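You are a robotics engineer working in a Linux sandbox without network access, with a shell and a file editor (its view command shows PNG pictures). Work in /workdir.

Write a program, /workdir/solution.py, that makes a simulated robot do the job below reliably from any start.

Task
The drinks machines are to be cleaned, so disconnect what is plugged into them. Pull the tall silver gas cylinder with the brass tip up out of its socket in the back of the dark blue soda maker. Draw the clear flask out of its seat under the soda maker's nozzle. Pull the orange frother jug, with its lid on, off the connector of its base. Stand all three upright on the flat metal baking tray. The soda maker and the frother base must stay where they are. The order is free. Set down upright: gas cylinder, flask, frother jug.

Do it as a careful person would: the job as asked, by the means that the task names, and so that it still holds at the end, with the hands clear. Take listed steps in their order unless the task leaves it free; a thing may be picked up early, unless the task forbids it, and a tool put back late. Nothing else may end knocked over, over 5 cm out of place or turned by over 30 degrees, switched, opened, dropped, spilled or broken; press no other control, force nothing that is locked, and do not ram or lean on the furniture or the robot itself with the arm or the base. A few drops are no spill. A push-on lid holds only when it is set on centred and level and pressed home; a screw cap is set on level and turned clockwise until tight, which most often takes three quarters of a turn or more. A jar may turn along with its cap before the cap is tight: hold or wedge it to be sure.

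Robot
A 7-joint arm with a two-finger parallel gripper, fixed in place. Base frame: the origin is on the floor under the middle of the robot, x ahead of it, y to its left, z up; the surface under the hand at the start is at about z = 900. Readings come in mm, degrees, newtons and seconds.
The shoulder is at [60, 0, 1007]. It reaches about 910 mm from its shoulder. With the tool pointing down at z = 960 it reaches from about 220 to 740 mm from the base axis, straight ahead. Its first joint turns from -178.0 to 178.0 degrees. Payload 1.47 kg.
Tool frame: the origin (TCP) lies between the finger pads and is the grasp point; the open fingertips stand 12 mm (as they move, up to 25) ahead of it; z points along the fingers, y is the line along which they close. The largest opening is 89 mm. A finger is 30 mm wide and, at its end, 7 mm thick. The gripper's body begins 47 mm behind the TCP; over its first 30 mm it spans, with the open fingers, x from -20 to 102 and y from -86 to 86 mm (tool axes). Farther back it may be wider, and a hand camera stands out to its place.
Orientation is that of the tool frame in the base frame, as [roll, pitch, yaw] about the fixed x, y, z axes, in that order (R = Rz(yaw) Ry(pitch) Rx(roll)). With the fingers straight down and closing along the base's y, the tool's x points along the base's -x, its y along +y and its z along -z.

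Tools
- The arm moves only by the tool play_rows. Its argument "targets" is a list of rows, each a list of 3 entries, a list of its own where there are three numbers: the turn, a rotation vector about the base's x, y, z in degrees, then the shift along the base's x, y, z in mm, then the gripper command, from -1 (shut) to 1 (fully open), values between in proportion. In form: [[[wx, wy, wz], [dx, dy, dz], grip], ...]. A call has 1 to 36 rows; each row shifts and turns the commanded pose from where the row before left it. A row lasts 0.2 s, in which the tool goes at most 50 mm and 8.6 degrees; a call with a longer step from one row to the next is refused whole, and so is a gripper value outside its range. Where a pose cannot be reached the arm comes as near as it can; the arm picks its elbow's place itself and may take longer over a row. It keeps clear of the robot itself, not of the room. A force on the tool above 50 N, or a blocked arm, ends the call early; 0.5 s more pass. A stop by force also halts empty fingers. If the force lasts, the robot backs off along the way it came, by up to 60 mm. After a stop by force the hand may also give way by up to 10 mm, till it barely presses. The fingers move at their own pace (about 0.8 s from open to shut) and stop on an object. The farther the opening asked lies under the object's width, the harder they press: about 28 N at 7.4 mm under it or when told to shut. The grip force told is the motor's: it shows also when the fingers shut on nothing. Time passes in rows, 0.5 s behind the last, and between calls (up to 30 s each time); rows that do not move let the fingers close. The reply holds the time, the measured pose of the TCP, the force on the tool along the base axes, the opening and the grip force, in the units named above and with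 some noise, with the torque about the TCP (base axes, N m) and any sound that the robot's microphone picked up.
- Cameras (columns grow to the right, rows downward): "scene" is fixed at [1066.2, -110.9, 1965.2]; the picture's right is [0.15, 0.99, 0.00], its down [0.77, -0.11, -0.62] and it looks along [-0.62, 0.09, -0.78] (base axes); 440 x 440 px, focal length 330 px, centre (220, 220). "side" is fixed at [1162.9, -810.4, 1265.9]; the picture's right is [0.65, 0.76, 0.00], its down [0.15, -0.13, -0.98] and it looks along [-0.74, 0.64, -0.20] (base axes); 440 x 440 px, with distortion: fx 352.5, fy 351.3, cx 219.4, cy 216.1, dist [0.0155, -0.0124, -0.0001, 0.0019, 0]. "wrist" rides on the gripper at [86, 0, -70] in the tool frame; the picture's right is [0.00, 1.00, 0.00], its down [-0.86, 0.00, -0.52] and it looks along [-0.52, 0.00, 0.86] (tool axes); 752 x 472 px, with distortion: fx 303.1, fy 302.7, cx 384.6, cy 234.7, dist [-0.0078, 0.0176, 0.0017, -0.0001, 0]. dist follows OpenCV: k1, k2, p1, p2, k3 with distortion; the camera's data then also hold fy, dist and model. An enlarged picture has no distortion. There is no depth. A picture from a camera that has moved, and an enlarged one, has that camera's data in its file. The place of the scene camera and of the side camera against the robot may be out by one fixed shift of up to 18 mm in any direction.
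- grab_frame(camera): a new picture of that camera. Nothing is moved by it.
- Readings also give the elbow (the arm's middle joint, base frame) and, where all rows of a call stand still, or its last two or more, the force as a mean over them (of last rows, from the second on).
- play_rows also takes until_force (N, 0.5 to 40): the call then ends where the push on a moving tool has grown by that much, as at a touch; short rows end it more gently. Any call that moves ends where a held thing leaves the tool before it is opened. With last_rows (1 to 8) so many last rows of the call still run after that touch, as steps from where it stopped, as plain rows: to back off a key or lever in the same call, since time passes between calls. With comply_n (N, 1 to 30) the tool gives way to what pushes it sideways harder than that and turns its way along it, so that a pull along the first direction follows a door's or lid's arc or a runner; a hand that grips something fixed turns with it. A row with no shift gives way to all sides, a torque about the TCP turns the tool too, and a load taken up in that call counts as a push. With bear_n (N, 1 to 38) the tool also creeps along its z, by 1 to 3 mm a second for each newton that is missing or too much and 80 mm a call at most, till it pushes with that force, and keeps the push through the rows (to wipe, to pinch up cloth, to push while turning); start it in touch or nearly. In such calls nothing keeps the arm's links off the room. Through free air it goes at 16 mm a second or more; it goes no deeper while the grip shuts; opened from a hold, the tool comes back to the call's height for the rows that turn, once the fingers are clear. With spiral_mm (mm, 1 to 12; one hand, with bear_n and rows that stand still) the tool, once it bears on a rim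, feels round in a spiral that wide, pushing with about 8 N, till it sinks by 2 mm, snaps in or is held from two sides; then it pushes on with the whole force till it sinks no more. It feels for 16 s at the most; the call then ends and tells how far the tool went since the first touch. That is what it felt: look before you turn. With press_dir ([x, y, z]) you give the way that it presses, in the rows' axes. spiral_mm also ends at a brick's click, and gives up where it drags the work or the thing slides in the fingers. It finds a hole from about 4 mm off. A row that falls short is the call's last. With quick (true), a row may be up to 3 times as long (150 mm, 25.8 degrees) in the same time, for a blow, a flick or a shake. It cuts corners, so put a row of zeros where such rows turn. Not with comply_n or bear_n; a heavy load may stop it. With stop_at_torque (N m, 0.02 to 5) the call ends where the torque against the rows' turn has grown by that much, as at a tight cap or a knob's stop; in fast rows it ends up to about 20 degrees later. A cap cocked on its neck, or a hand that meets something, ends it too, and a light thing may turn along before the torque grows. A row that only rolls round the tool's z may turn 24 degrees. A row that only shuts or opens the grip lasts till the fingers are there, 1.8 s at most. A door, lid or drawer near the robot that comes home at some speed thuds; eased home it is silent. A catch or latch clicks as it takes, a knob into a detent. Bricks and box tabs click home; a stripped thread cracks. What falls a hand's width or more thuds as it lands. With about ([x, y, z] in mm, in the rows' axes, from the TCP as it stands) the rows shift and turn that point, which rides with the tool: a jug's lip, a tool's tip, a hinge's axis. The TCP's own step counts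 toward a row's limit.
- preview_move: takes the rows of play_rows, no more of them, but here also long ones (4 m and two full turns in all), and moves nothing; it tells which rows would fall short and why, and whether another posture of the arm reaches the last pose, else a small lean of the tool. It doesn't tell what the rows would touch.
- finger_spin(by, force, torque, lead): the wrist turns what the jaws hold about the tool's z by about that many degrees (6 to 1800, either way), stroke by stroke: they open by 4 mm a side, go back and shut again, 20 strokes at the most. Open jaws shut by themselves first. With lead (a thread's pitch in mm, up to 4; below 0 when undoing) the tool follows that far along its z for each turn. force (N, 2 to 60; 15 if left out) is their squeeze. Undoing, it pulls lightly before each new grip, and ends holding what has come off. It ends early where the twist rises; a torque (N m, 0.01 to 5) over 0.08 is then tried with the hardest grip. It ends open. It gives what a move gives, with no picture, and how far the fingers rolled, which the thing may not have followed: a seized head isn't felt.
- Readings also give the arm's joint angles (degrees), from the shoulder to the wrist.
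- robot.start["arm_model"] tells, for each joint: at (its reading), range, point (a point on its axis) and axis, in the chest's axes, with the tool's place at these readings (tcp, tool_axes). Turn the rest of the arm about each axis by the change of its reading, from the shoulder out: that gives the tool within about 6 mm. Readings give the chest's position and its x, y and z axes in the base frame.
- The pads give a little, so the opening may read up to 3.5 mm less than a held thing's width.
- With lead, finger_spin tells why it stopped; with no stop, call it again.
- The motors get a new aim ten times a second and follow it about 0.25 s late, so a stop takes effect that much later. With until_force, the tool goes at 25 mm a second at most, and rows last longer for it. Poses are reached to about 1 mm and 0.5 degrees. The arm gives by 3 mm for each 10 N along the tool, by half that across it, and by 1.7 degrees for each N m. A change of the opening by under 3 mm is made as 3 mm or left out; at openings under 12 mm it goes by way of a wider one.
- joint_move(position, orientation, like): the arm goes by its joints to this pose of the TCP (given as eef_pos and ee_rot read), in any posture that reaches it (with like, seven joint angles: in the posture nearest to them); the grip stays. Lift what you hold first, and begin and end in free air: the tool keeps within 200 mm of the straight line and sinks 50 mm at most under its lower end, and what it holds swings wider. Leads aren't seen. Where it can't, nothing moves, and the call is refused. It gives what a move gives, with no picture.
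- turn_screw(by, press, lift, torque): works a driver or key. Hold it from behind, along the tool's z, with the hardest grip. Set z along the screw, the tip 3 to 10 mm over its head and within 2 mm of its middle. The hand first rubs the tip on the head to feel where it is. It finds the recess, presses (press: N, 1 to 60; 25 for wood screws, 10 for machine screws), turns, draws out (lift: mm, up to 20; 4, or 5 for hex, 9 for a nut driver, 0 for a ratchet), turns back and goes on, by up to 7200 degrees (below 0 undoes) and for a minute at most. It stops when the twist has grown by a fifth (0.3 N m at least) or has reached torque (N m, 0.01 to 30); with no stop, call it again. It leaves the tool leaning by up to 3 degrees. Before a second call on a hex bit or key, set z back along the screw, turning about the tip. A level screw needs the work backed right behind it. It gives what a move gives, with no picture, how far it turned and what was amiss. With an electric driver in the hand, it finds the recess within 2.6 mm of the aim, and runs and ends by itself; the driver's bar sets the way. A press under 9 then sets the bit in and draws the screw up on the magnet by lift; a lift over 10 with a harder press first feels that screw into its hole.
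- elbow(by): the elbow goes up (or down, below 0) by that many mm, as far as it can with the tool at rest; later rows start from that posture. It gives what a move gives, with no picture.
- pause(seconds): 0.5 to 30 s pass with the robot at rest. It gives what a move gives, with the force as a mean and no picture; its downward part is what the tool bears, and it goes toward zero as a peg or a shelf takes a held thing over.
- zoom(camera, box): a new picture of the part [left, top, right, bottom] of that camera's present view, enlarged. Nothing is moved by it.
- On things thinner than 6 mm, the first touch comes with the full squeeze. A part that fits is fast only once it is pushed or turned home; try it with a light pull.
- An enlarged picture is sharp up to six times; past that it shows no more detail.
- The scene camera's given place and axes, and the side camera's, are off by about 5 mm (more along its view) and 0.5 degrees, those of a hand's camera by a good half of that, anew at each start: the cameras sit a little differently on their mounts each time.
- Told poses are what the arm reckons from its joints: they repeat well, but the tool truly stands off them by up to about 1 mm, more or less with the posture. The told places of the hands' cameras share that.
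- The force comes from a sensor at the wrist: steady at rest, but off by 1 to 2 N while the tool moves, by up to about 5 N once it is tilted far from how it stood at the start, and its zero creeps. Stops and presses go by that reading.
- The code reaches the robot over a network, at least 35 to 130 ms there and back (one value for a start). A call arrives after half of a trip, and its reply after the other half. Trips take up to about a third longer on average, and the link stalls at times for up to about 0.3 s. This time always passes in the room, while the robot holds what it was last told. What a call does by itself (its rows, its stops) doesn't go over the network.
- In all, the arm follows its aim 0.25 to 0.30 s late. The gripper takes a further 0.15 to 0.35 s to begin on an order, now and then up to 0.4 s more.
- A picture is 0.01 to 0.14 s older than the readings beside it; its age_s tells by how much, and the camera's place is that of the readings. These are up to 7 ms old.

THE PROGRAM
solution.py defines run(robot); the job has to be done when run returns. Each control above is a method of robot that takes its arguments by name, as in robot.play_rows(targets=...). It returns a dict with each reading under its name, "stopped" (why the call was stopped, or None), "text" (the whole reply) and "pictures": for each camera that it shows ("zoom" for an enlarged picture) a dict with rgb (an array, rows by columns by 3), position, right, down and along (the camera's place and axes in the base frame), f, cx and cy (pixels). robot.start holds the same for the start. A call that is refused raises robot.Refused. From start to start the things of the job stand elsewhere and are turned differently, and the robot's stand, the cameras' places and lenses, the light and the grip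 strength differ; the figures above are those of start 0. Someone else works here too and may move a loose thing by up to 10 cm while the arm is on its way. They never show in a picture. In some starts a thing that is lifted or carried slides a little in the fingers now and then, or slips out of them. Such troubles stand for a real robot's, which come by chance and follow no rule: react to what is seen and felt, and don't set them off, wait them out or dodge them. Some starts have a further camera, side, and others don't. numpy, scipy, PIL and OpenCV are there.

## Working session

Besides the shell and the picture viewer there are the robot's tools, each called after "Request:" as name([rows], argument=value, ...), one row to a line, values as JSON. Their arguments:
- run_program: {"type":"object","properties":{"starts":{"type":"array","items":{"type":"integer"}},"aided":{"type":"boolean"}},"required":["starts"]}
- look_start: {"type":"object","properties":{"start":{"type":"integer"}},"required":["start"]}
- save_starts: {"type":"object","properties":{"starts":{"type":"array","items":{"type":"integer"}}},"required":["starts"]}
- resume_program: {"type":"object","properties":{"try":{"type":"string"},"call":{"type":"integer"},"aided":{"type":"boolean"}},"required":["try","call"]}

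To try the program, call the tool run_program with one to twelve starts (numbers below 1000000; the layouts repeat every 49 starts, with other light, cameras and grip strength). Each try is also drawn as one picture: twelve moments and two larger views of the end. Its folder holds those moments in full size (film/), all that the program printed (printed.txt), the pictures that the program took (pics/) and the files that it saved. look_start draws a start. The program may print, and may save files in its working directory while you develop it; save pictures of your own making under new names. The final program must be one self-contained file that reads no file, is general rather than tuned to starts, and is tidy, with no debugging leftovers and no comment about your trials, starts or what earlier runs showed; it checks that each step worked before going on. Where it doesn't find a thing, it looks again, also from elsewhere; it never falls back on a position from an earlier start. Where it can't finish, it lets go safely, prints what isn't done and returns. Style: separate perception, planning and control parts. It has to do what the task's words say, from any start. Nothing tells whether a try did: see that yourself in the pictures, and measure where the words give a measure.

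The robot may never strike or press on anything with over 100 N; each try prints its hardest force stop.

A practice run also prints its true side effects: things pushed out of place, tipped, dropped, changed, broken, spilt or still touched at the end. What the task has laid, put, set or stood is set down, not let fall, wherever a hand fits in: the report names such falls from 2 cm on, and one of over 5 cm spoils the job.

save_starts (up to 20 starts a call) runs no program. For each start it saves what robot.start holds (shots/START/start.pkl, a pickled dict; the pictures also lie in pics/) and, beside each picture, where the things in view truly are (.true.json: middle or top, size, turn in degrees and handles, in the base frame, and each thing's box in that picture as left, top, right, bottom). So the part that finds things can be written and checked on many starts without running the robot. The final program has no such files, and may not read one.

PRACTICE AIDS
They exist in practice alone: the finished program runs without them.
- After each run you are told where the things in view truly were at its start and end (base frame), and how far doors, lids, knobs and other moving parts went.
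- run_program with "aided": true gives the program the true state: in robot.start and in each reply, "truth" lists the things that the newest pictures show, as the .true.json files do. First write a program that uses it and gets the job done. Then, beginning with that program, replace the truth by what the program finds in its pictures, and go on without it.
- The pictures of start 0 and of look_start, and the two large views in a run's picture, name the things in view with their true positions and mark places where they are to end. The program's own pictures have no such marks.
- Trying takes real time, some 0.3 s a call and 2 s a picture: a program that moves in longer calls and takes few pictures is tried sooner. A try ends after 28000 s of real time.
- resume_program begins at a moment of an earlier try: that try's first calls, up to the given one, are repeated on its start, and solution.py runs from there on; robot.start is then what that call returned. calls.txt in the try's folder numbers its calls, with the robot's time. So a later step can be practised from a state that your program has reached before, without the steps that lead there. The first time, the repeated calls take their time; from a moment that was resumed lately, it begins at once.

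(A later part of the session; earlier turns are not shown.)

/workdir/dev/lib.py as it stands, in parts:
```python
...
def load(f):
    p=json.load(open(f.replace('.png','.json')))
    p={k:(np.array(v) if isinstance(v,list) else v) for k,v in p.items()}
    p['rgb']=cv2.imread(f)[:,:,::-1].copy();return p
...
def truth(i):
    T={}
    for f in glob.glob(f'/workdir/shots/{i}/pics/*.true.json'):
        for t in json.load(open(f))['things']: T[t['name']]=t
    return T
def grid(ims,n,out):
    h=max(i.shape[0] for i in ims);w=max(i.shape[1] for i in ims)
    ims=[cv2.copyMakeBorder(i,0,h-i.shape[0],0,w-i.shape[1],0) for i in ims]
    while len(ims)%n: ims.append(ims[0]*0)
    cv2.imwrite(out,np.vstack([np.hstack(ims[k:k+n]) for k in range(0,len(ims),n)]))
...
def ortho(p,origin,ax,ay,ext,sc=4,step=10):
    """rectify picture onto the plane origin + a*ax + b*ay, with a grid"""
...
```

```bash
cd /workdir && cat dev/src/x_truth.py dev/src/x_ctl.py dev/lib.py dev/off.py dev/both.sh
```

```text
def truth_things(T):
    f=np.array(T['soda flask']['centre']);c=np.array(T['gas cylinder']['centre']);j=T['frother jug']
    yaw=float(bearing(f-c));p=T['lever citrus press']['centre'];t=T['baking tray']
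    jy=j['yaw'];jc=np.array(j['centre'])-22*heading(jy)
    L=[Thing('soda maker',*f[:2],yaw),Thing('flask',*f[:2],yaw,920),Thing('gas cylinder',*c[:2],yaw,920),Thing('frother jug',*jc[:2],jy,924),Thing('frother base',*jc[:2]),
       Thing('tray',*t['centre'][:2],t['yaw']+90),Thing('citrus press',*p[:2],T['lever citrus press']['yaw']-90)]
    return {t.name:t for t in L}
def hidden(K):
    ox,oy=K['frother base'].x-510,K['frother base'].y-500
    return [prism(820+ox,275+oy,0,0,0,125,900,1080),prism(680+ox,483+oy,0,10,0,55,900,1050),prism(335+ox,900+oy,0,30,485,0,900,1013),prism(385+ox,610+oy,0,25,25,0,900,990),
      prism(520+ox,770+oy,0,0,0,100,900,1060),prism(680+ox,-120+oy,0,0,50,38,900,995),prism(620+ox,85+oy,0,0,0,88,900,920)]
import time,json
class Body:
    def __init__(self, robot):
        self.robot=robot;self.T={};self.note(robot.start);self.grip=1.0;self.held=None;self.log=[]
    def note(self,o):
        for t in o.get('truth',[]): self.T[t['name']]=t
        if 'joint angles' in o:
            self.reply=o
            self.q=np.array(o['joint angles']);self.pos=np.array(o['eef_pos']);self.rot=Rotation.from_euler('xyz',o['ee_rot'],degrees=True).as_matrix()
        return o
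    def call(self,name,tag='',**k):
        o=self.note(getattr(self.robot,name)(**k))
        if tag or o.get('stopped'): print('@',tag,name,o['clock'],o['eef_pos'],o['ee_rot'],'F',o['ft_force'],'T',o['torque'],'w',o['gripper_width'],o['gripper_force'],o['stopped'] or '',[l for l in o['text'].split('\n') if 'sound' in l.lower() or 'heard' in l.lower()] or '')
        return o
    def move(self,move,pace=30,tag='',**k):
        if move[6]: return self.call('elbow',tag,by=float(move[6]))
        n=max(2,int(np.ceil(1.35*move_length(move*[1,1,1,1.4,1.4,1.4,1])/pace)))
        t=(np.arange(n)+0.5)/n;w=np.minimum(1,np.minimum(t,1-t)/0.25);w/=w.sum()
        rows=[[(move[3:6]*s).tolist(),(move[:3]*s).tolist(),self.grip] for s in w]
        for part in np.array_split(np.arange(n),1+(n-1)//36):
            o=self.call('play_rows',tag,targets=[rows[i] for i in part],**k)
            if o['stopped']: break
        return o
    def fingers(self,opening,tag=''):
        self.grip=opening/44.5-1
        return self.call('play_rows',tag,targets=[[[0,0,0],[0,0,0],self.grip]]*3)
    def run(self,moves,space,pace=30,tag='',**k):
        pos,rot=self.pos,self.rot
        for m in moves:
            if not m.any(): continue
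            pos,rot=pos+m[:3],turn(m[3:6])@rot
            mv=m if m[6] else move_between(self.pos,self.rot,pos,rot)
            want=space.sweep(self.q,mv,-999)[0][0];q0=self.q
            o=self.move(mv,pace,tag,**k)
            print('  ','e' if m[6] else 'm',mv.round(0),'qerr',np.abs(self.q-want).max().round(1),'perr',np.linalg.norm(self.pos-pos).round(1),np.linalg.norm(turn_between(self.rot,rot)).round(1),'room',space.clearance(self.q)[0].round())
            if m[6]: print('ELBOW',m[6].round(),q0,'want',want.round(),'got',self.q,[space.arm.elbow(x)[0].round() for x in (q0,want,self.q)],o['elbow'])
            if self.held: self.slip()
            if o['stopped']: return False
        return True
    def slip(self):
        self.shot('wrist');t=self.T[self.held];az=bearing(self.rot[:,2]);o=self.reply
        print('SLIP',self.held,o['clock'],((np.array(t['centre'])-self.pos)@turn(UP*az)).round(0),'tilt',t['tilt'],'yaw',round(wrapped(t['yaw']-az)),'w',o['gripper_width'],o['gripper_force'],'F',o['ft_force'][2],'T',(np.array(o['torque'])@turn(UP*az)).round(2))
    def shot(self,*cams):
        for c in cams: self.call('grab_frame',camera=c)
def run(robot):
    try: go(robot)
    finally: print(' '*2600)
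def go(robot):
    b=Body(robot);arm=Arm(robot.start);rng=np.random.default_rng(0);P=Planner(arm,rng)
    K=truth_things(b.T);tray=K.pop('tray')
    for name,d in (('frother jug',(-20,-115,3)),('flask',(60,70,3)),('gas cylinder',(-70,110,3))):
        print('=====',name)
        things=list(K.values());others=[v for k,v in K.items() if k!=name]
        goals=P.visits(grasps(arm,K[name],things),lambda w:(open_side(w,things),loaded_side(w,others,HOLDS[name].lift)),others,112)
        H=hand_spheres(62 if name=='flask' else 44);sp=P.free_space(things,H)
        r=Router(sp,P.leg_space(others,112,H),rng).route(b.q,goals)
        if r is None: print('NO GRASP');continue
        g,moves=r;w=g.work;print('work',w.pos.round(),bearing(w.rot[:,2]).round(),w.rot[2].round(2),w.opening)
        b.fingers(w.opening)
        if not b.run(moves,sp): return
        b.shot('wrist')
        if not b.run(g.legs[:2],sp,15): return
        b.shot('wrist')
        b.move(move_between(b.pos,b.rot,w.pos,w.rot),10,'in',until_force=8)
        b.fingers(0,'shut');b.held=name.replace('flask','soda flask');b.slip()
        b.move(g.legs[3],5,'lift');b.slip()
        b.run(g.legs[4:],sp,15,'out');b.call('pause','w',seconds=0.5)
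        HL=loaded_side(w,others,0).hand;sp=P.free_space(others,HL)
        goals=P.visits(settings(arm,w,tray.place(d),others),lambda s:(loaded_side(s,others,40),open_side(s,others+[s.thing])),others,70)
        r=Router(sp,P.leg_space(others,70,HL),rng,True).route(b.q,goals)
        if r is None: print('NO PLACE');return
        p,moves=r
        if not b.run(moves,sp,25): return
        b.shot('wrist')
        if not b.run(p.legs[:2],sp,15): return
        b.call('pause','w',seconds=0.5);b.held=None
        b.move(shift_by(-UP*55),4,'down',until_force=2.5);b.call('pause','w',seconds=0.5)
        b.fingers(w.opening,'open');b.run(p.legs[3:],sp,15);b.shot('wrist');K[name]=p.work.thing
import numpy as np, cv2, json, pickle, glob
from scipy.spatial.transform import Rotation as Ro
np.set_printoptions(precision=2,suppress=True,linewidth=150)
PTS=np.array([[60,0,0],[60,0,0],[60,0,293],[112.5,0,293],[35,0,635.5],[35,0,635.5],[-41,0,732.5]],float)+[0,0,1007]
AX=np.array([[0,0,1],[0,1,0],[0,0,1],[0,1,0],[0,0,1],[0,1,0],[0,0,1]],float)
TCP=np.array([-41,0,882.4+1007]);TR=np.diag([-1.,-1,1])
def frames(qd):
    R=np.eye(3);t=np.zeros(3);out=[(R,t)]
    for j in range(7):
        Rj=Ro.from_rotvec(np.radians(qd[j])*AX[j]).as_matrix()
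        t=t+R@(PTS[j]-Rj@PTS[j]);R=R@Rj;out.append((R,t))
    return out
def proj(p,P):
    d=np.atleast_2d(P)-np.array(p['position']); z=d@np.array(p['along'])
    x=d@np.array(p['right'])/z;y=d@np.array(p['down'])/z
    if 'dist' in p:
        k1,k2,p1,p2,k3=p['dist'];r=x*x+y*y;g=1+k1*r+k2*r*r
        x,y=x*g+2*p1*x*y+p2*(r+2*x*x),y*g+p1*(r+2*y*y)+2*p2*x*y
    return np.c_[p['cx']+p['f']*x,p['cy']+p.get('fy',p['f'])*y],z
def ray(p,uv):
    uv=np.atleast_2d(np.array(uv,float))
    K=np.array([[p['f'],0,p['cx']],[0,p.get('fy',p['f']),p['cy']],[0,0,1]])
    n=cv2.undistortPoints(uv[:,None],K,np.array(p.get('dist',[0,0,0,0,0]),float))[:,0]
    d=n[:,:1]*p['right']+n[:,1:]*p['down']+np.array(p['along'])
    return d/np.linalg.norm(d,axis=1,keepdims=True)
def load(f):
    p=json.load(open(f.replace('.png','.json')))
    p={k:(np.array(v) if isinstance(v,list) else v) for k,v in p.items()}
    p['rgb']=cv2.imread(f)[:,:,::-1].copy();return p
def start(i): return pickle.load(open(f'/workdir/shots/{i}/start.pkl','rb'))
def truth(i):
    T={}
    for f in glob.glob(f'/workdir/shots/{i}/pics/*.true.json'):
        for t in json.load(open(f))['things']: T[t['name']]=t
    return T
def grid(ims,n,out):
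    h=max(i.shape[0] for i in ims);w=max(i.shape[1] for i in ims)
    ims=[cv2.copyMakeBorder(i,0,h-i.shape[0],0,w-i.shape[1],0) for i in ims]
    while len(ims)%n: ims.append(ims[0]*0)
    cv2.imwrite(out,np.vstack([np.hstack(ims[k:k+n]) for k in range(0,len(ims),n)]))
def tri(obs):
    A=np.zeros((3,3));b=np.zeros(3)
    for p,uv in obs:
        d=ray(p,uv)[0];M=np.eye(3)-np.outer(d,d);A+=M;b+=M@np.array(p['position'])
    return np.linalg.solve(A,b)
def onz(p,uv,z):
    d=ray(p,uv);o=np.array(p['position']);return o+d*((z-o[2])/d[:,2:])
def ortho(p,origin,ax,ay,ext,sc=4,step=10):
    """rectify picture onto the plane origin + a*ax + b*ay, with a grid"""
    a0,a1,b0,b1=ext
    A,B=np.meshgrid(np.arange(a0,a1,1/sc),np.arange(b1,b0,-1/sc))
    P=np.array(origin)+A.reshape(-1,1)*np.array(ax)+B.reshape(-1,1)*np.array(ay)
    uv,_=proj(p,P);uv=(uv-0.5).reshape(A.shape+(2,)).astype(np.float32)
    im=cv2.remap(np.ascontiguousarray(p['rgb'][:,:,::-1]),uv[...,0],uv[...,1],cv2.INTER_CUBIC)
    ov=im.copy()
    for a in range(int(np.ceil(a0/step))*step,int(a1),step):
        x=int((a-a0)*sc);cv2.line(ov,(x,0),(x,im.shape[0]),(0,255,255) if a%50==0 else (255,255,255),1)
    for b in range(int(np.ceil(b0/step))*step,int(b1),step):
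        y=int((b1-b)*sc);cv2.line(ov,(0,y),(im.shape[1],y),(0,255,255) if b%50==0 else (255,255,255),1)
    im=cv2.addWeighted(im,0.7,ov,0.3,0)
    for a in range(int(np.ceil(a0/50))*50,int(a1),50): cv2.putText(im,str(a),(int((a-a0)*sc)+2,12),0,0.45,(0,255,255),1)
    for b in range(int(np.ceil(b0/50))*50,int(b1),50): cv2.putText(im,str(b),(2,int((b1-b)*sc)-2),0,0.45,(0,255,255),1)
    return im
import sys,time; sys.path.insert(0,'/workdir/dev');sys.path.insert(0,'/workdir')
import lib, numpy as np
from solution import *
def runpath(sp,q,moves,true=None):
    m=99
    for mv in moves:
        n=1 if true is None else 5
        for k in range(n):
            q=sp.sweep(q,mv/n,-999)[0][0]
            if true is not None: m=min(m,true.clearance(q)[0])
    return q,round(float(m))
def desc(moves): return ''.join('e' if m[6] else 'm' for m in moves)
def dw(w): return f'az{bearing(w.rot[:,2]):.0f} p{np.degrees(np.arcsin(-w.rot[2,2])):.0f}{"" if w.rot[2,0]>0 else "dn"} o{w.opening} c{w.cost:.0f}'
if __name__=='__main__':
  for i in map(int,sys.argv[1:]):
    st=lib.start(i);arm=Arm(st);rng=np.random.default_rng(0);q=np.array(st['joint angles']);P=Planner(arm,rng)
    K=truth_things(lib.truth(i));o=f'{i:2d} ';hid=hidden(K);tray=K.pop('tray')
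    for name,d in (('frother jug',(-20,-110,3)),('flask',(30,15,3)),('gas cylinder',(-60,100,3))):
        t=time.time();things=list(K.values());others=[v for k,v in K.items() if k!=name]
        works=grasps(arm,K[name],things)
        goals=P.visits(works,lambda w:(open_side(w,things),loaded_side(w,others,HOLDS[name].lift)),others,112);tg=time.time()-t
        o+=f'| {name[-4:]} '
        H=hand_spheres(62 if name=='flask' else 44)
        r=Router(P.free_space(things,H),P.leg_space(others,112,H),rng).route(q,goals)
        if r is None: o+=f'NO GRASP ({len(works)},{len(goals)}) {time.time()-t:.0f}s';continue
        g,moves=r;sp=P.free_space(things,H);q,_=runpath(sp,q,moves);w=g.work
        o+=f'{dw(w)} {desc(moves)} {tg:.0f}+{time.time()-t-tg:.0f}s '
        HL=loaded_side(w,others,0).hand
        q,m1=runpath(sp,q,g.legs[:3],Space(arm,hid,hid,hand_spheres(w.opening)));q,m2=runpath(sp,q,g.legs[3:],Space(arm,hid,hid,HL));o+=f'h{m1},{m2} '
        t=time.time();works=settings(arm,w,tray.place(d),others)
        goals=P.visits(works,lambda s:(loaded_side(s,others,40),open_side(s,others+[s.thing])),others,70);tg=time.time()-t
        r=Router(P.free_space(others,HL),P.leg_space(others,70,HL),rng,True).route(q,goals)
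        if r is None: o+=f'NO PLACE ({len(works)},{len(goals)}) {time.time()-t:.0f}s {q.round()}';K.pop(name);continue
        p,moves=r;o+=f'-> az{bearing(p.work.rot[:,2]):.0f} {desc(moves)} {tg:.0f}+{time.time()-t-tg:.0f}s '
        q,_=runpath(sp,q,moves+list(p.legs));K[name]=p.work.thing
    print(o,flush=True)
#!/bin/bash
# both.sh script ids... : runs on two cores
export OMP_NUM_THREADS=1 OPENBLAS_NUM_THREADS=1
s=$1; shift; a=(); b=(); k=0
for i in "$@"; do if ((k++%2)); then b+=($i); else a+=($i); fi; done
timeout 560 python3 $s "${a[@]}" > /tmp/a.txt 2>&1 &
timeout 560 python3 $s "${b[@]}" > /tmp/b.txt 2>&1; wait
cat /tmp/a.txt /tmp/b.txt
```

```bash
cd /workdir && ls runs/014_start2 runs/014_start2/pics | head -80 && grep -n -A30 '===== flask' runs/014_start2/printed.txt | cut -c1-230 | head -70; cat runs/014_start2/calls.txt | cut -c1-120 | sed -n 40,70p; sed -n 283,308p dev/src/c_plan.py
```

```text
runs/014_start2:
calls.txt
film
film.png
pics
printed.txt
solution.py

runs/014_start2/pics:
000_scene.json
000_scene.png
000_side.json
000_side.png
000_wrist.json
000_wrist.png
005_wrist.json
005_wrist.png
008_wrist.json
008_wrist.png
012_wrist.json
012_wrist.png
014_wrist.json
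014_wrist.png
017_wrist.json
017_wrist.png
021_wrist.json
021_wrist.png
023_wrist.json
023_wrist.png
026_wrist.json
026_wrist.png
029_wrist.json
029_wrist.png
030_wrist.json
030_wrist.png
032_wrist.json
032_wrist.png
041_wrist.json
041_wrist.png
059_wrist.json
059_wrist.png
060_wrist.json
060_wrist.png
063_wrist.json
063_wrist.png
066_wrist.json
066_wrist.png
068_wrist.json
068_wrist.png
071_wrist.json
071_wrist.png
075_wrist.json
075_wrist.png
31:===== flask
32-work [ 460.   72. 1127.] -111.0 [ 0.98  0.   -0.17] 62
33-   m [-79.   4. 208.   5.  -6. -55.   0.] qerr 0.8 perr 0.6 0.4 room 27.0
34-   m [-258.    9.   65.  -24.   16.  -85.    0.] qerr 2.0 perr 1.0 0.2 room 74.0
35-   m [   2.  -98. -225.  -11.  -60.  -15.    0.] qerr 0.5 perr 1.0 0.3 room 72.0
36-   m [  3. 110. 444. -61. -87.  -5.   0.] qerr 2.4 perr 1.0 0.4 room 39.0
37-   m [119.  28. -73.   2.  82. -21.   0.] qerr 1.5 perr 1.1 0.2 room 59.0
38-   m [  53.  369. -114.   29.   78.   18.    0.] qerr 1.5 perr 0.4 0.3 room 55.0
39-   e [  0.   0.   0.   0.   0.   0. -27.] qerr 2.5 perr 0.3 0.1 room 30.0
40-ELBOW -27.0 [-43.8 -16.   59.5  74.2 -66.3 134.5  78.6] want [-67. -33.  58.  77. -47. 119.  69.] got [-64.9 -31.   58.5  76.3 -49.6 120.6  70.2] [array([1296.]), array([1267.]), array([1272.])] [46.9, 134.0, 1272.0]
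41-   m [ 86.  10.  21.   2. -14.  13.   0.] qerr 0.5 perr 0.1 0.1 room 36.0
42-   m [   8.  226. -187.   11.   27.   12.    0.] qerr 1.2 perr 0.8 0.1 room 36.0
43-   m [  90.  -28. -140.  -30.   -4.  -14.    0.] qerr 0.4 perr 1.2 0.2 room 18.0
44-   m [ -8. -35.  20.   0.  -8.  -6.   0.] qerr 1.0 perr 0.1 0.2 room 22.0
45-@ in play_rows 142.8 [460.9, 72.1, 1126.5] [179.3, -79.9, -110.1] F [-0.3, 0.2, 1.5] T [0.26, -0.1, 0.0] w 62.4 0.1  
46-@ shut play_rows 145.1 [460.7, 72.7, 1127.0] [179.8, -79.9, -110.5] F [-0.3, 0.4, 1.5] T [0.24, -0.1, -0.01] w 43.5 27.3  
47-SLIP soda flask 145.1 [  7.  -0. -99.] tilt 0 yaw -160 w 43.5 27.3 F 1.5 T [ 0.01  0.26 -0.01]
48-@ lift play_rows 146.5 [460.8, 72.6, 1136.4] [177.4, -80.5, -108.0] F [-4.3, 1.1, -8.4] T [-0.04, 0.1, 0.11] w 43.5 27.8  
49-SLIP soda flask 146.5 [  8.  -1. -99.] tilt 1 yaw -160 w 43.5 27.8 F -8.4 T [-0.08 -0.07  0.11]
50-@ out play_rows 150.4 [485.2, 240.0, 1136.7] [177.6, -80.3, -78.4] F [-4.7, -6.3, -9.3] T [0.11, 0.03, 0.16] w 43.5 27.5  
51-   m [ 24. 172.   0.   0.   0.  30.   0.] qerr 0.5 perr 4.3 0.7 room 36.0
52-SLIP soda flask 150.4 [  8.  -0. -99.] tilt 1 yaw -160 w 43.5 27.5 F -9.3 T [-0.01  0.11  0.16]
53-@ out play_rows 154.7 [468.9, 251.4, 1278.9] [178.9, -79.7, -78.4] F [-0.8, 0.3, -28.0] T [1.14, -0.88, 0.09] w 43.5 27.4  
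54-   m [-18.   8. 140.  -0.  -0.   1.   0.] qerr 2.2 perr 4.4 1.1 room 34.0
55-SLIP soda flask 154.7 [-29.   2. -92.] tilt 25 yaw -158 w 43.5 27.4 F -28.0 T [1.07 0.96 0.09]
56-@ w pause 155.9 [467.8, 251.6, 1278.9] [178.9, -79.7, -78.5] F [-1.1, 0.5, -27.5] T [1.21, -0.85, 0.11] w 43.5 27.7  
57-@  play_rows 171.2 [640.4, 67.9, 1202.0] [143.9, -58.1, -0.7] F [-5.4, -1.6, -21.6] T [0.52, -0.23, 0.12] w 43.5 27.9 stopped in row 16: the arm was blocked (hand on something outside); the commanded pose is now the measured on
58-   m [ 166. -135.  140.   -0.   -0.   50.    0.] qerr 22.0 perr 222.0 24.7 room -55.0
59-SLIP soda flask 171.2 [-53. -25. -68.] tilt 46 yaw -162 w 43.5 27.9 F -21.6 T [0.54 0.17 0.12]
60-                                                                                                                                                                                                                                   
40 131.3 s elbow
41 132.9 s play_rows
42 136.3 s play_rows
43 138.7 s play_rows
44 139.9 s play_rows
45 139.9 s grab_frame
46 140.0 s grab_frame
47 142.8 s play_rows
48 145.1 s play_rows
49 145.1 s grab_frame
50 146.5 s play_rows
51 146.6 s grab_frame
52 150.4 s play_rows
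53 150.5 s grab_frame
54 154.7 s play_rows
55 154.8 s grab_frame
56 155.9 s pause
57 171.2 s play_rows
58 171.3 s grab_frame
        self.postures, self.costs = np.array(roots, float), np.array(costs, float)
        self.roots, self.paths = list(range(len(roots))), [[] for _ in roots]

    def nearest(self, q):
        """For each posture the node that is near and cheap, and its distance."""
        gaps = np.linalg.norm((q[:, None] - self.postures) * self.WEIGHT, axis=2)
        nodes = np.argmin(gaps + 0.1 * self.costs, axis=1)
        return nodes, gaps[np.arange(len(q)), nodes]

    def grow(self, space, nodes, moves, margin):
        """Adds the places that the moves get to, and gives the new nodes."""
        q, part, cost = space.sweep(self.postures[nodes], moves, margin)
        moves = moves * part[:, None]
        kept = np.nonzero((move_length(moves) > 25) | (np.abs(moves[:, 6]) > 6))[0]
        self.paths += [self.paths[nodes[i]] + [moves[i]] for i in kept]
        self.roots += [self.roots[nodes[i]] for i in kept]
        self.costs = np.r_[self.costs, self.costs[nodes[kept]] + cost[kept] + STOP_COST]
        self.postures = np.vstack([self.postures, q[kept]])
        return np.arange(len(self.paths) - len(kept), len(self.paths))


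class Router:
    """Finds straight tool moves and elbow swings to one of several goals, with two trees grown toward each other.

    The goal's legs must be possible from where the way ends; `leg_space` judges the arm's part in them.
    """
```

```bash
cd /workdir && ls runs/014_start2/pics/*.png | tail -12; ls runs/014_start2/film; grep -n grab runs/014_start2/calls.txt | head -30
```

```text
runs/014_start2/pics/026_wrist.png
runs/014_start2/pics/029_wrist.png
runs/014_start2/pics/030_wrist.png
runs/014_start2/pics/032_wrist.png
runs/014_start2/pics/041_wrist.png
runs/014_start2/pics/059_wrist.png
runs/014_start2/pics/060_wrist.png
runs/014_start2/pics/063_wrist.png
runs/014_start2/pics/066_wrist.png
runs/014_start2/pics/068_wrist.png
runs/014_start2/pics/071_wrist.png
runs/014_start2/pics/075_wrist.png
00_0s.png
01_14s.png
02_20s.png
03_40s.png
04_56s.png
05_61s.png
06_101s.png
07_110s.png
08_130s.png
09_147s.png
10_155s.png
11_171s.png
4:4 14.3 s grab_frame
6:6 17.1 s grab_frame
9:9 21.6 s grab_frame
11:11 23.6 s grab_frame
13:13 26.9 s grab_frame
16:16 39.7 s grab_frame
18:18 44.2 s grab_frame
20:20 49.2 s grab_frame
22:22 55.7 s grab_frame
23:23 55.8 s grab_frame
25:25 59.8 s grab_frame
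32:32 69.6 s grab_frame
45:45 139.9 s grab_frame
46:46 140.0 s grab_frame
49:49 145.1 s grab_frame
51:51 146.6 s grab_frame
53:53 150.5 s grab_frame
55:55 154.8 s grab_frame
58:58 171.3 s grab_frame
```

View /workdir/runs/014_start2/film.png

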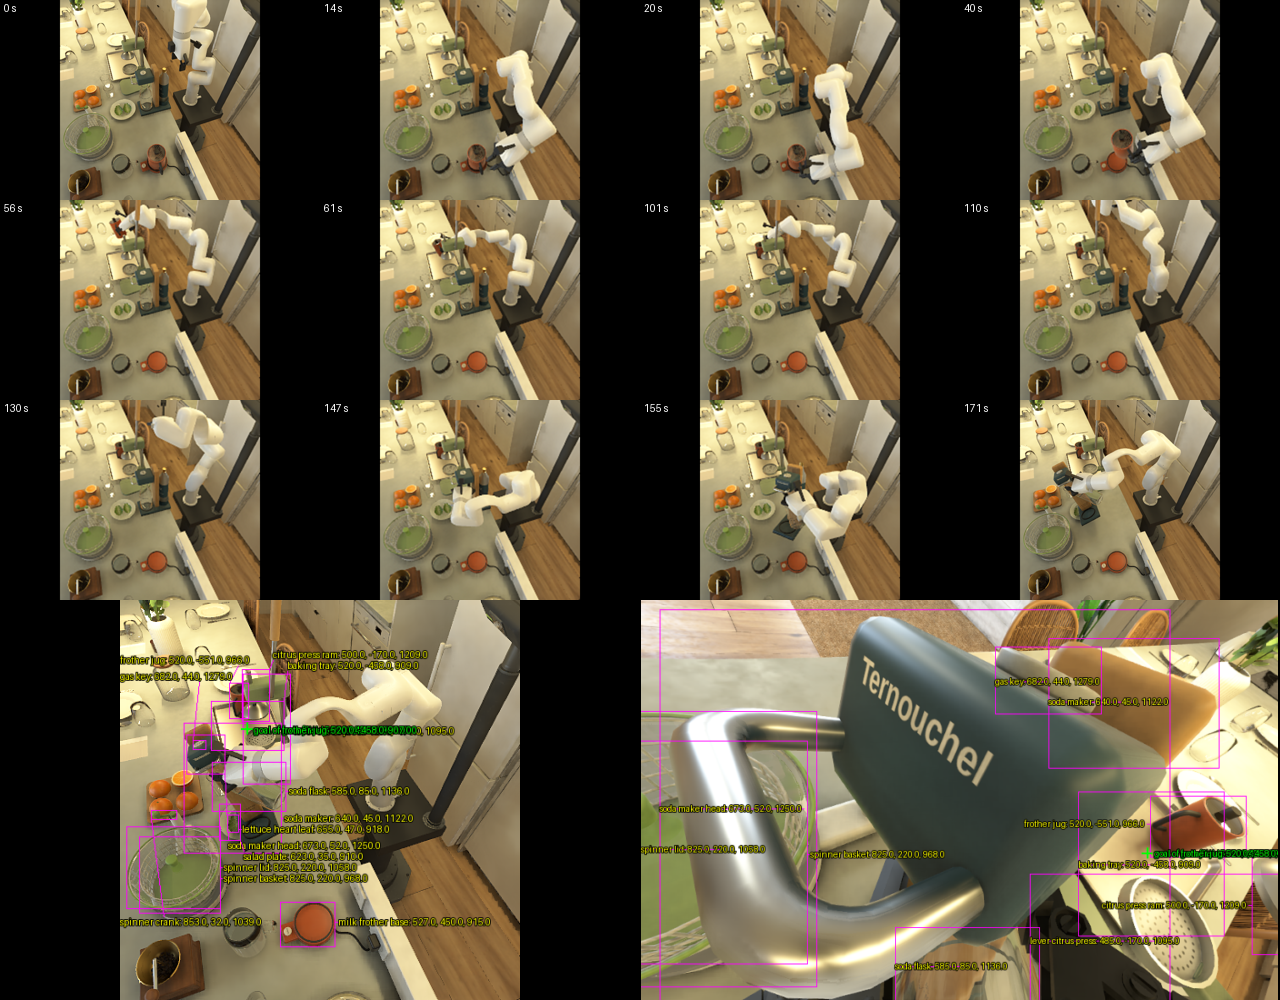

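```bash
cd /workdir && cat > solution.py <<'E'
import numpy as np
def run(robot):
    try:
        o=robot.start
        def tr():
            T={t['name']:t for t in robot.grab_frame(camera='scene')['truth']}
            return [(n[:10],T[n]['centre'],T[n]['tilt']) for n in ('soda flask','soda maker','gas cylinder','frother jug','milk frother base') if n in T]
        print(tr())
        for k in range(14):
            o=robot.play_rows(targets=[[[0,0,0],[0,0,1],-1],[[0,0,0],[0,0,0],-1],[[0,0,0],[0,0,0],-1]])
            print(k,o['eef_pos'],o['ee_rot'],o['ft_force'],o['torque'],o['gripper_width'],[l for l in o['text'].split('\n') if 'sound' in l.lower()])
            if k%4==1: print(tr())
    finally: print(' '*2600)
E
grep -n -B1 -A4 'shut play' runs/014_start26/printed.txt | cut -c1-200; grep -n 'grab' runs/014_start26/calls.txt | tr '\n' ' '
```

```text
8-@ in play_rows 36.3 [499.3, 583.7, 1009.6] [-179.9, -54.0, -10.1] F [-0.1, 0.5, 0.0] T [-0.05, 0.0, -0.06] w 27.6 0.1  
9:@ shut play_rows 37.9 [498.8, 584.1, 1009.6] [-179.7, -54.1, -10.4] F [-0.6, 0.0, 0.0] T [0.07, -0.07, -0.05] w 12.0 28.2  
10-SLIP frother jug 37.9 [ 23. -59. -23.] tilt 1 yaw 100 w 12.0 28.2 F 0.0 T [ 0.08 -0.06 -0.05]
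11-@ lift play_rows 40.1 [498.9, 583.8, 1035.4] [179.9, -53.9, -9.9] F [0.3, -0.2, -4.1] T [0.32, 0.06, 0.01] w 12.0 27.4  
12-SLIP frother jug 40.1 [ 23. -59. -22.] tilt 1 yaw 100 w 12.0 27.4 F -4.1 T [0.3  0.11 0.01]
13-@ out play_rows 41.5 [470.9, 572.4, 1034.8] [179.9, -53.9, -9.9] F [0.4, 0.1, -3.8] T [0.29, 0.09, -0.01] w 12.0 27.7  
--
42-@ in play_rows 122.9 [411.9, 170.4, 1126.2] [-178.7, 85.4, -118.9] F [-0.2, 0.5, 0.1] T [-0.01, 0.0, -0.07] w 62.3 0.0  
43:@ shut play_rows 124.8 [411.6, 170.5, 1126.3] [-177.8, 85.4, -118.0] F [-0.4, 0.5, 0.1] T [-0.01, -0.01, -0.08] w 43.5 27.3  
44-SLIP soda flask 124.8 [  7.   0. -98.] tilt 0 yaw -50 w 43.5 27.3 F 0.1 T [-0.01  0.   -0.08]
45-@ lift play_rows 126.3 [411.4, 169.9, 1138.1] [-177.8, 85.4, -118.0] F [-0.4, 0.6, -1.0] T [-0.03, 0.0, -0.1] w 43.5 27.9  
46-SLIP soda flask 126.3 [  7.  -0. -98.] tilt 0 yaw -50 w 43.5 27.9 F -1.0 T [-0.02  0.03 -0.1 ]
47-@ out play_rows 129.9 [401.3, 23.3, 1138.8] [-179.0, 85.3, -113.2] F [-0.1, 0.6, -1.2] T [-0.02, -0.01, -0.07] w 43.5 27.3  
--
76-@ in play_rows 195.3 [389.2, 301.8, 1211.4] [-177.9, -85.1, -42.3] F [-0.2, 0.1, 0.3] T [0.04, 0.02, 0.0] w 43.5 0.1  
77:@ shut play_rows 197.2 [388.9, 301.9, 1211.4] [-177.5, -85.1, -42.8] F [-0.9, -0.6, 0.3] T [0.05, 0.01, 0.02] w 23.6 28.1  
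78-SLIP gas cylinder 197.2 [   6.    0. -138.] tilt 0 yaw 50 w 23.6 28.1 F 0.3 T [0.03 0.04 0.02]
79-@ lift play_rows 200.9 [389.7, 302.2, 1267.0] [-179.9, -85.0, -40.3] F [-0.2, -0.4, -9.0] T [0.08, 0.07, 0.06] w 23.6 28.2  
80-SLIP gas cylinder 200.9 [   6.   -0. -139.] tilt 0 yaw 50 w 23.6 28.2 F -9.0 T [0.02 0.11 0.06]
81-@ out play_rows 203.3 [351.3, 324.9, 1343.9] [179.5, -84.8, -45.6] F [-0.3, 0.1, -9.3] T [0.04, 0.04, 0.02] w 23.6 27.6  
7:7 30.8 s grab_frame 9:9 33.6 s grab_frame 12:12 38.0 s grab_frame 14:14 40.2 s grab_frame 16:16 41.6 s grab_frame 18:18 44.5 s grab_frame 21:21 63.2 s grab_frame 23:23 66.3 s grab_frame 26:26 76.1 s grab_frame 28:28 82.5 s grab_frame 29:29 82.6 s grab_frame 31:31 85.8 s grab_frame 38:38 96.7 s grab_frame 42:42 116.4 s grab_frame 45:45 120.0 s grab_frame 48:48 124.8 s grab_frame 50:50 126.4 s grab_frame 52:52 130.0 s grab_frame 54:54 133.2 s grab_frame 57:57 144.6 s grab_frame 59:59 149.0 s grab_frame 61:61 152.3 s grab_frame 62:62 152.4 s grab_frame 64:64 156.4 s grab_frame 71:71 167.7 s grab_frame 78:78 192.7 s grab_frame 79:79 192.8 s grab_frame 82:82 197.2 s grab_frame 84:84 201.0 s grab_frame 86:86 203.4 s grab_frame 89:89 215.1 s grab_frame 91:91 219.7 s grab_frame 93:93 222.1 s grab_frame 95:95 228.5 s grab_frame 97:97 234.3 s grab_frame 99:99 235.6 s grab_frame 100:100 235.7 s grab_frame 102:102 238.8 s grab_frame 108:108 247.7 s grab_frame 
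```

Request:
resume_program(try="014_start2", call=48, aided=true)

```text
start 2: the program ran to its end; ended at 162 s after 19 calls; force stops 0; side effects: soda flask is still touched; soda head is still touched; picture: runs/015_start2/film.png
truly, at the start (base frame, mm): gas cylinder middle [335.0, 68.0, 1073.0], turned 89.0 degrees; baking tray middle [520.0, -458.0, 909.0], turned -90.0 degrees; soda flask middle [458.0, 66.0, 1028.0], turned 89.0 degrees; frother jug middle [510.0, 472.0, 987.0], turned 90.0 degrees; soda maker middle [404.0, 67.0, 1075.0], turned 89.0 degrees; milk frother base middle [527.0, 450.0, 915.0], turned 90.0 degrees; gas key middle [458.0, 66.0, 1228.0], slid to -0.0 (shut 0.0, open 3.0); soda maker head middle [455.0, 66.0, 1197.0], slid to 0.4 (shut 0.0, open 30.0); citrus press lever middle [422.0, -121.0, 1428.0], turned to -0.0 degrees (shut 0.0, open 105.0); citrus press ram middle [500.0, -170.0, 1209.0], slid to -0.0 (shut 0.0, open 85.0); lever citrus press middle [485.0, -170.0, 1095.0], turned 90.0 degrees
truly, at the end (base frame, mm): gas cylinder middle [335.0, 68.0, 1073.0], turned 89.0 degrees; baking tray middle [520.0, -458.0, 909.0], turned -90.0 degrees; soda flask middle [456.0, 63.0, 1038.0], turned 89.0 degrees; frother jug middle [520.0, -551.0, 966.0], turned 55.0 degrees; soda maker middle [404.0, 67.0, 1075.0], turned 89.0 degrees; milk frother base middle [527.0, 450.0, 915.0], turned 90.0 degrees; soda maker head middle [454.0, 66.0, 1198.0], slid to -0.0 (shut 0.0, open 30.0); gas key middle [458.0, 66.0, 1228.0], slid to -0.0 (shut 0.0, open 3.0); lever citrus press middle [485.0, -170.0, 1095.0], turned 90.0 degrees; citrus press ram middle [500.0, -170.0, 1209.0], slid to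 -0.0 (shut 0.0, open 85.0); lettuce heart leaf middle [590.0, 35.0, 911.0], turned 90.0 degrees; salad plate middle [620.0, 35.0, 910.0], turned 90.0 degrees; lettuce heart leaf middle [650.0, 35.0, 912.0], turned 90.0 degrees; citrus press lever middle [422.0, -121.0, 1428.0], turned to -0.0 degrees (shut 0.0, open 105.0); juice glass middle [680.0, -130.0, 945.0], turned 180.0 degrees; spinner lid middle [825.0, 220.0, 1058.0], turned 0.0 degrees
truly, parts that move: gas key slides from 0 (shut) to 3 (open) mm: -0 at the start, -0 to -0 on the way, -0 at the end; soda maker head slides from 0 (shut) to 30 (open) mm: 0.4 at the start, -0 to 0.4 on the way, -0 at the end; citrus press lever turns from 0 (shut) to 105 (open) degrees: -0 at the start, -0 to -0 on the way, -0 at the end; citrus press ram slides from 0 (shut) to 85 (open) mm: -0 at the start, -0 to -0 on the way, -0 at the end; frother key slides from 0 (shut) to 3 (open) mm: -0 at the start, -0 to -0 on the way, -0 at the end; cutlery top drawer slides from 0 (shut) to 414 (open) mm: 0 at the start, 0 to 0 on the way, 0 at the end
```

```bash
cd /workdir && cut -c1-230 runs/015_start2/printed.txt | grep -v '^ *$'
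```

```text
[('soda flask', [458.0, 66.0, 1028.0], 0), ('soda maker', [404.0, 67.0, 1075.0], 0), ('gas cylind', [335.0, 68.0, 1073.0], 0), ('frother ju', [520.0, -551.0, 966.0], 0), ('milk froth', [527.0, 450.0, 915.0], 0)]
0 [460.7, 72.8, 1127.9] [179.7, -79.8, -110.4] [-0.4, 0.4, 1.2] [0.25, -0.1, 0.01] 43.5 []
1 [460.8, 72.6, 1128.6] [179.7, -79.8, -110.4] [-0.3, 0.3, 1.2] [0.24, -0.1, 0.01] 43.5 []
[('soda flask', [458.0, 66.0, 1029.0], 0), ('soda maker', [404.0, 67.0, 1075.0], 0), ('gas cylind', [335.0, 68.0, 1073.0], 0), ('frother ju', [520.0, -551.0, 966.0], 0), ('milk froth', [527.0, 450.0, 915.0], 0)]
2 [460.9, 72.6, 1130.1] [179.7, -79.8, -110.5] [-0.1, 0.4, 0.3] [0.26, -0.09, -0.01] 43.5 []
3 [460.8, 72.6, 1131.0] [179.7, -79.8, -110.4] [-0.3, 0.2, 0.3] [0.28, -0.1, -0.01] 43.5 []
4 [460.9, 72.7, 1131.5] [179.7, -79.8, -110.4] [-0.2, 0.3, 0.3] [0.28, -0.1, -0.02] 43.5 []
5 [460.8, 72.8, 1132.2] [179.7, -79.8, -110.4] [-0.2, 0.2, 0.3] [0.27, -0.11, -0.02] 43.5 []
[('soda flask', [458.0, 66.0, 1033.0], 0), ('soda maker', [404.0, 67.0, 1075.0], 0), ('gas cylind', [335.0, 68.0, 1073.0], 0), ('frother ju', [520.0, -551.0, 966.0], 0), ('milk froth', [527.0, 450.0, 915.0], 0)]
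6 [460.8, 72.8, 1133.9] [179.7, -79.8, -110.4] [-0.3, 0.2, 0.1] [0.25, -0.1, -0.01] 43.5 []
7 [460.9, 72.9, 1134.7] [179.7, -79.8, -110.4] [-0.3, 0.3, 0.1] [0.24, -0.1, 0.0] 43.5 []
8 [460.8, 72.9, 1135.2] [179.6, -79.9, -110.3] [-0.2, 0.4, -0.4] [0.22, -0.07, -0.01] 43.5 []
9 [460.9, 72.3, 1136.0] [179.9, -80.4, -110.6] [0.2, -0.2, -3.5] [0.15, 0.06, -0.04] 43.5 []
[('soda flask', [458.0, 65.0, 1037.0], 0), ('soda maker', [404.0, 67.0, 1075.0], 0), ('gas cylind', [335.0, 68.0, 1073.0], 0), ('frother ju', [520.0, -551.0, 966.0], 0), ('milk froth', [527.0, 450.0, 915.0], 0)]
10 [460.8, 72.2, 1136.3] [179.0, -80.6, -109.7] [-1.0, -0.1, -7.2] [0.02, 0.17, -0.02] 43.5 []
11 [460.4, 72.2, 1136.8] [177.7, -81.0, -108.3] [-1.8, 0.0, -12.0] [-0.12, 0.34, 0.05] 43.5 []
12 [460.4, 72.2, 1136.8] [177.7, -81.0, -108.3] [-2.2, -0.1, -12.3] [-0.13, 0.33, 0.06] 43.5 []
13 [460.0, 72.2, 1137.2] [176.8, -81.1, -107.5] [-3.9, -1.2, -15.0] [-0.18, 0.38, 0.1] 43.5 []
[('soda flask', [456.0, 63.0, 1038.0], 1), ('soda maker', [404.0, 67.0, 1075.0], 0), ('gas cylind', [335.0, 68.0, 1073.0], 0), ('frother ju', [520.0, -551.0, 966.0], 0), ('milk froth', [527.0, 450.0, 915.0], 0)]
```

```bash
cd /workdir && python3 -c "
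import sys;sys.path.insert(0,'dev');import lib
T=lib.truth(2)
for k,v in T.items(): print(k,{a:b for a,b in v.items() if a not in('name','box')})
"; python3 -c "
import sys;sys.path.insert(0,'/workdir/dev');import lib,cv2
lib.grid([cv2.imread(f'/workdir/runs/014_start2/pics/{n}_wrist.png') for n in ('059','063')],2,'/tmp/v.png')"
```

```text
gas cylinder {'centre': [335.0, 68.0, 1073.0], 'size': [60.0, 60.0, 305.0], 'yaw': 89.0, 'tilt': 0, 'foot_top_z': [920.0, 1225.0]}
baking tray {'centre': [520.0, -458.0, 909.0], 'size': [390.0, 270.0, 18.0], 'yaw': -90.0, 'tilt': 0, 'foot_top_z': [900.0, 918.0]}
soda flask {'centre': [458.0, 66.0, 1028.0], 'size': [80.0, 78.0, 215.0], 'yaw': 89.0, 'tilt': 0, 'foot_top_z': [920.0, 1135.0]}
frother jug {'centre': [510.0, 472.0, 987.0], 'size': [136.0, 92.0, 125.0], 'yaw': 90.0, 'tilt': 0, 'foot_top_z': [924.0, 1049.0], 'handles': [[510.0, 532.0, 996.0]]}
soda maker {'centre': [404.0, 67.0, 1075.0], 'size': [124.0, 218.0, 350.0], 'yaw': 89.0, 'tilt': 0, 'foot_top_z': [900.0, 1250.0]}
milk frother base {'centre': [527.0, 450.0, 915.0], 'size': [116.0, 150.0, 29.0], 'yaw': 90.0, 'tilt': 0, 'foot_top_z': [900.0, 929.0]}
gas key {'centre': [458.0, 66.0, 1228.0], 'handles': [[458.0, 66.0, 1231.0]], 'moves': 'slides', 'axis': [0.0, 0.0, -1.0], 'now': -0.0, 'shut_open': [0.0, 3.0]}
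soda maker head {'centre': [455.0, 66.0, 1197.0], 'handles': [[528.0, 64.0, 1190.0]], 'moves': 'slides', 'axis': [0.0, 0.0, -1.0], 'now': 0.4, 'shut_open': [0.0, 30.0]}
citrus press lever {'centre': [422.0, -121.0, 1428.0], 'handles': [[413.0, -120.0, 1485.0]], 'moves': 'turns', 'axis': [0.0, 1.0, 0.0], 'pivot': [450.0, -130.0, 1260.0], 'now': -0.0, 'shut_open': [0.0, 105.0]}
citrus press ram {'centre': [500.0, -170.0, 1209.0], 'moves': 'slides', 'axis': [0.0, 0.0, -1.0], 'now': -0.0, 'shut_open': [0.0, 85.0]}
lever citrus press {'centre': [485.0, -170.0, 1095.0], 'size': [168.0, 230.0, 390.0], 'yaw': 90.0, 'tilt': 0, 'foot_top_z': [900.0, 1290.0]}
```

View /tmp/v.png

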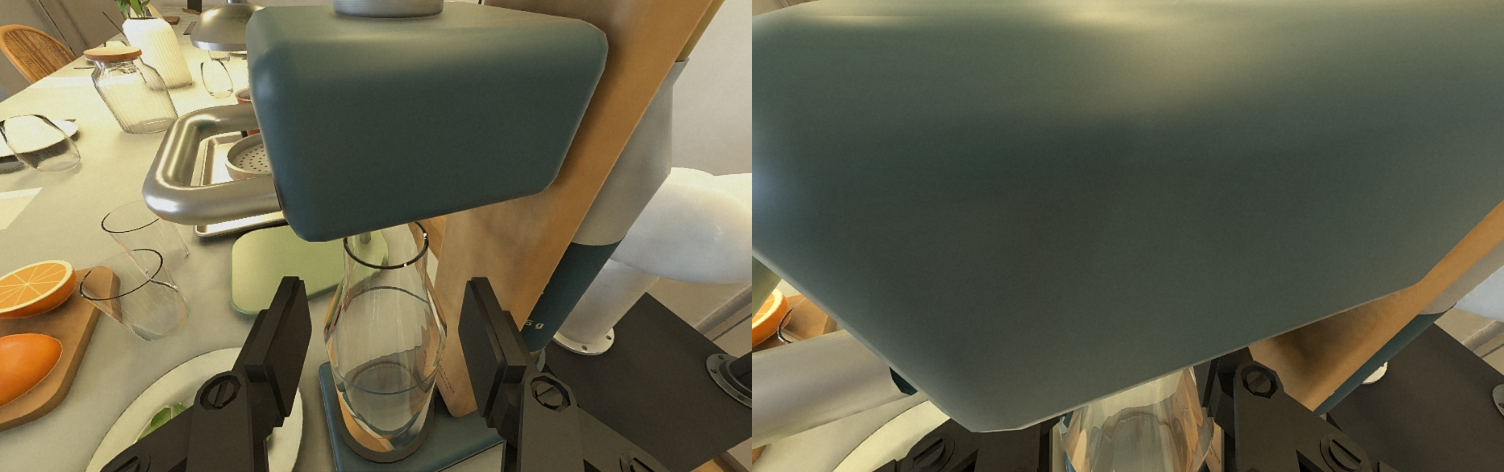

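```bash
cd /workdir && cat > /tmp/t.py <<'E'
import sys;sys.path.insert(0,'/workdir/dev');import lib,cv2,numpy as np,glob
print([f[-13:] for f in sorted(glob.glob('/workdir/runs/014_start26/pics/*wrist.png'))])
p=lib.load('/workdir/runs/014_start2/pics/059_wrist.png');print({k:v for k,v in p.items() if k!='rgb'})
a=np.radians(-1);u=np.array([np.cos(a),np.sin(a),0]);v=np.array([-np.sin(a),np.cos(a),0])
im=lib.ortho(p,np.array([458,66,900])+37*v,-u,[0,0,1],(-90,100,230,350),6)
cv2.imwrite('/tmp/v.png',im)
E
python3 /tmp/t.py
```

```text
['000_wrist.png', '010_wrist.png', '013_wrist.png', '016_wrist.png', '019_wrist.png', '021_wrist.png', '023_wrist.png', '028_wrist.png', '030_wrist.png', '034_wrist.png', '037_wrist.png', '038_wrist.png', '040_wrist.png', '049_wrist.png', '055_wrist.png', '058_wrist.png', '062_wrist.png', '064_wrist.png', '067_wrist.png', '069_wrist.png', '073_wrist.png', '075_wrist.png', '078_wrist.png', '079_wrist.png', '081_wrist.png', '089_wrist.png', '098_wrist.png', '099_wrist.png', '102_wrist.png', '105_wrist.png', '107_wrist.png', '111_wrist.png', '113_wrist.png', '115_wrist.png', '118_wrist.png', '120_wrist.png', '122_wrist.png', '123_wrist.png', '125_wrist.png', '132_wrist.png']
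{'position': array([ 497.5,  168.1, 1232.5]), 'right': array([-0.93,  0.36,  0.  ]), 'down': array([ 0.23,  0.62, -0.75]), 'along': array([-0.27, -0.7 , -0.66]), 'f': 303.1, 'cx': 384.6, 'cy': 234.7, 'fy': 302.7, 'dist': array([-0.01,  0.02,  0.  , -0.  ,  0.  ]), 'model': 'radial', 'age_s': 0.09}
```

View /tmp/v.png

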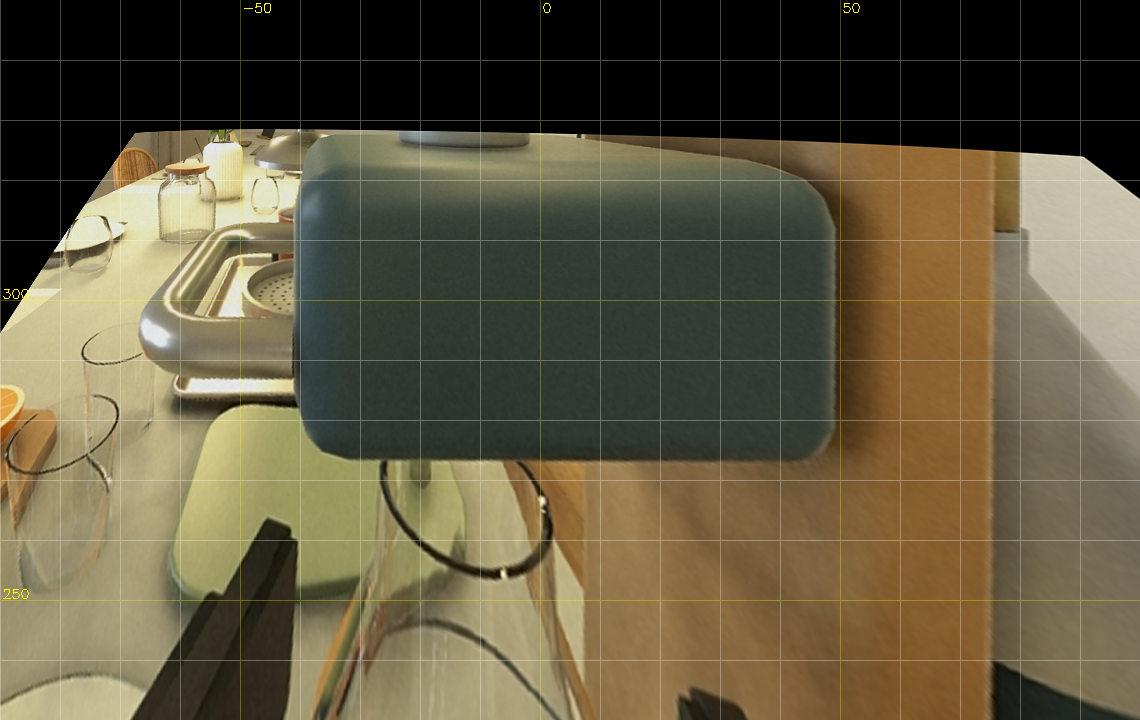

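```bash
cd /workdir && python3 -c "
import sys;sys.path.insert(0,'dev');import lib,cv2,glob
ims=[cv2.imread(f'shots/{i}/pics/000_scene.png') for i in (0,1,3,4,5,7,8,9,10,11,12,14)]
lib.grid(ims,4,'/tmp/v.png')"; ls shots/0/pics; for f in runs/*/pics/*zoom*.json; do echo $f; done | head; python3 -c "
import json,glob
for f in sorted(glob.glob('/workdir/runs/003_start6/pics/*.json'))[:8]: print(f[-20:],json.load(open(f)))"
```

```text
000_scene.json
000_scene.png
000_scene.true.json
000_side.json
000_side.png
000_side.true.json
000_wrist.json
000_wrist.png
000_wrist.true.json
runs/003_start6/pics/001_zoom.json
runs/003_start6/pics/002_zoom.json
runs/003_start6/pics/003_zoom.json
runs/003_start6/pics/004_zoom.json
runs/004_start4/pics/005_zoom.json
runs/004_start4/pics/006_zoom.json
runs/004_start4/pics/008_zoom.json
runs/004_start4/pics/009_zoom.json
runs/004_start4/pics/011_zoom.json
runs/004_start4/pics/012_zoom.json
/pics/000_scene.json {'position': [1180.7, -144.2, 1829.2], 'right': [0.2034, 0.9791, 0.0], 'down': [0.6684, -0.1388, -0.7307], 'along': [-0.7155, 0.1486, -0.6827], 'f': 330.0, 'cx': 220.0, 'cy': 220.0, 'age_s': 0.105}
6/pics/000_side.json {'position': [533.2, 977.6, 1484.8], 'right': [-0.9829, 0.1839, 0.0], 'down': [0.0931, 0.4974, -0.8625], 'along': [-0.1586, -0.8478, -0.506], 'f': 403.0, 'cx': 219.4, 'cy': 216.1, 'fy': 401.7, 'dist': [0.0155, -0.0124, -0.0001, 0.0019, 0], 'model': 'radial', 'age_s': 0.1}
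/pics/000_wrist.json {'position': [152.9, -270.2, 1354.5], 'right': [0.0003, 1.0, -0.0018], 'down': [0.8553, 0.0007, 0.518], 'along': [0.518, -0.0017, -0.8553], 'f': 303.1, 'cx': 384.6, 'cy': 234.7, 'fy': 302.7, 'dist': [-0.0078, 0.0176, 0.0017, -0.0001, 0], 'model': 'radial', 'age_s': 0.087}
6/pics/001_zoom.json {'position': [1180.7, -144.2, 1829.2], 'right': [0.2034, 0.9791, 0.0], 'down': [0.6684, -0.1388, -0.7307], 'along': [-0.7155, 0.1486, -0.6827], 'f': 1199.9, 'cx': -83.6, 'cy': 207.3, 'age_s': 0.121}
6/pics/002_zoom.json {'position': [1180.7, -144.2, 1829.2], 'right': [0.2034, 0.9791, 0.0], 'down': [0.6684, -0.1388, -0.7307], 'along': [-0.7155, 0.1486, -0.6827], 'f': 2304.5, 'cx': -806.7, 'cy': 76.8, 'age_s': 0.092}
6/pics/003_zoom.json {'position': [533.2, 977.6, 1484.8], 'right': [-0.9829, 0.1839, 0.0], 'down': [0.0931, 0.4974, -0.8625], 'along': [-0.1586, -0.8478, -0.506], 'f': 879.8, 'cx': 289.6, 'cy': 216.8, 'age_s': 0.104}
6/pics/004_zoom.json {'position': [533.2, 977.6, 1484.8], 'right': [-0.9829, 0.1839, 0.0], 'down': [0.0931, 0.4974, -0.8625], 'along': [-0.1586, -0.8478, -0.506], 'f': 1275.7, 'cx': 341.5, 'cy': -177.5, 'age_s': 0.107}
```

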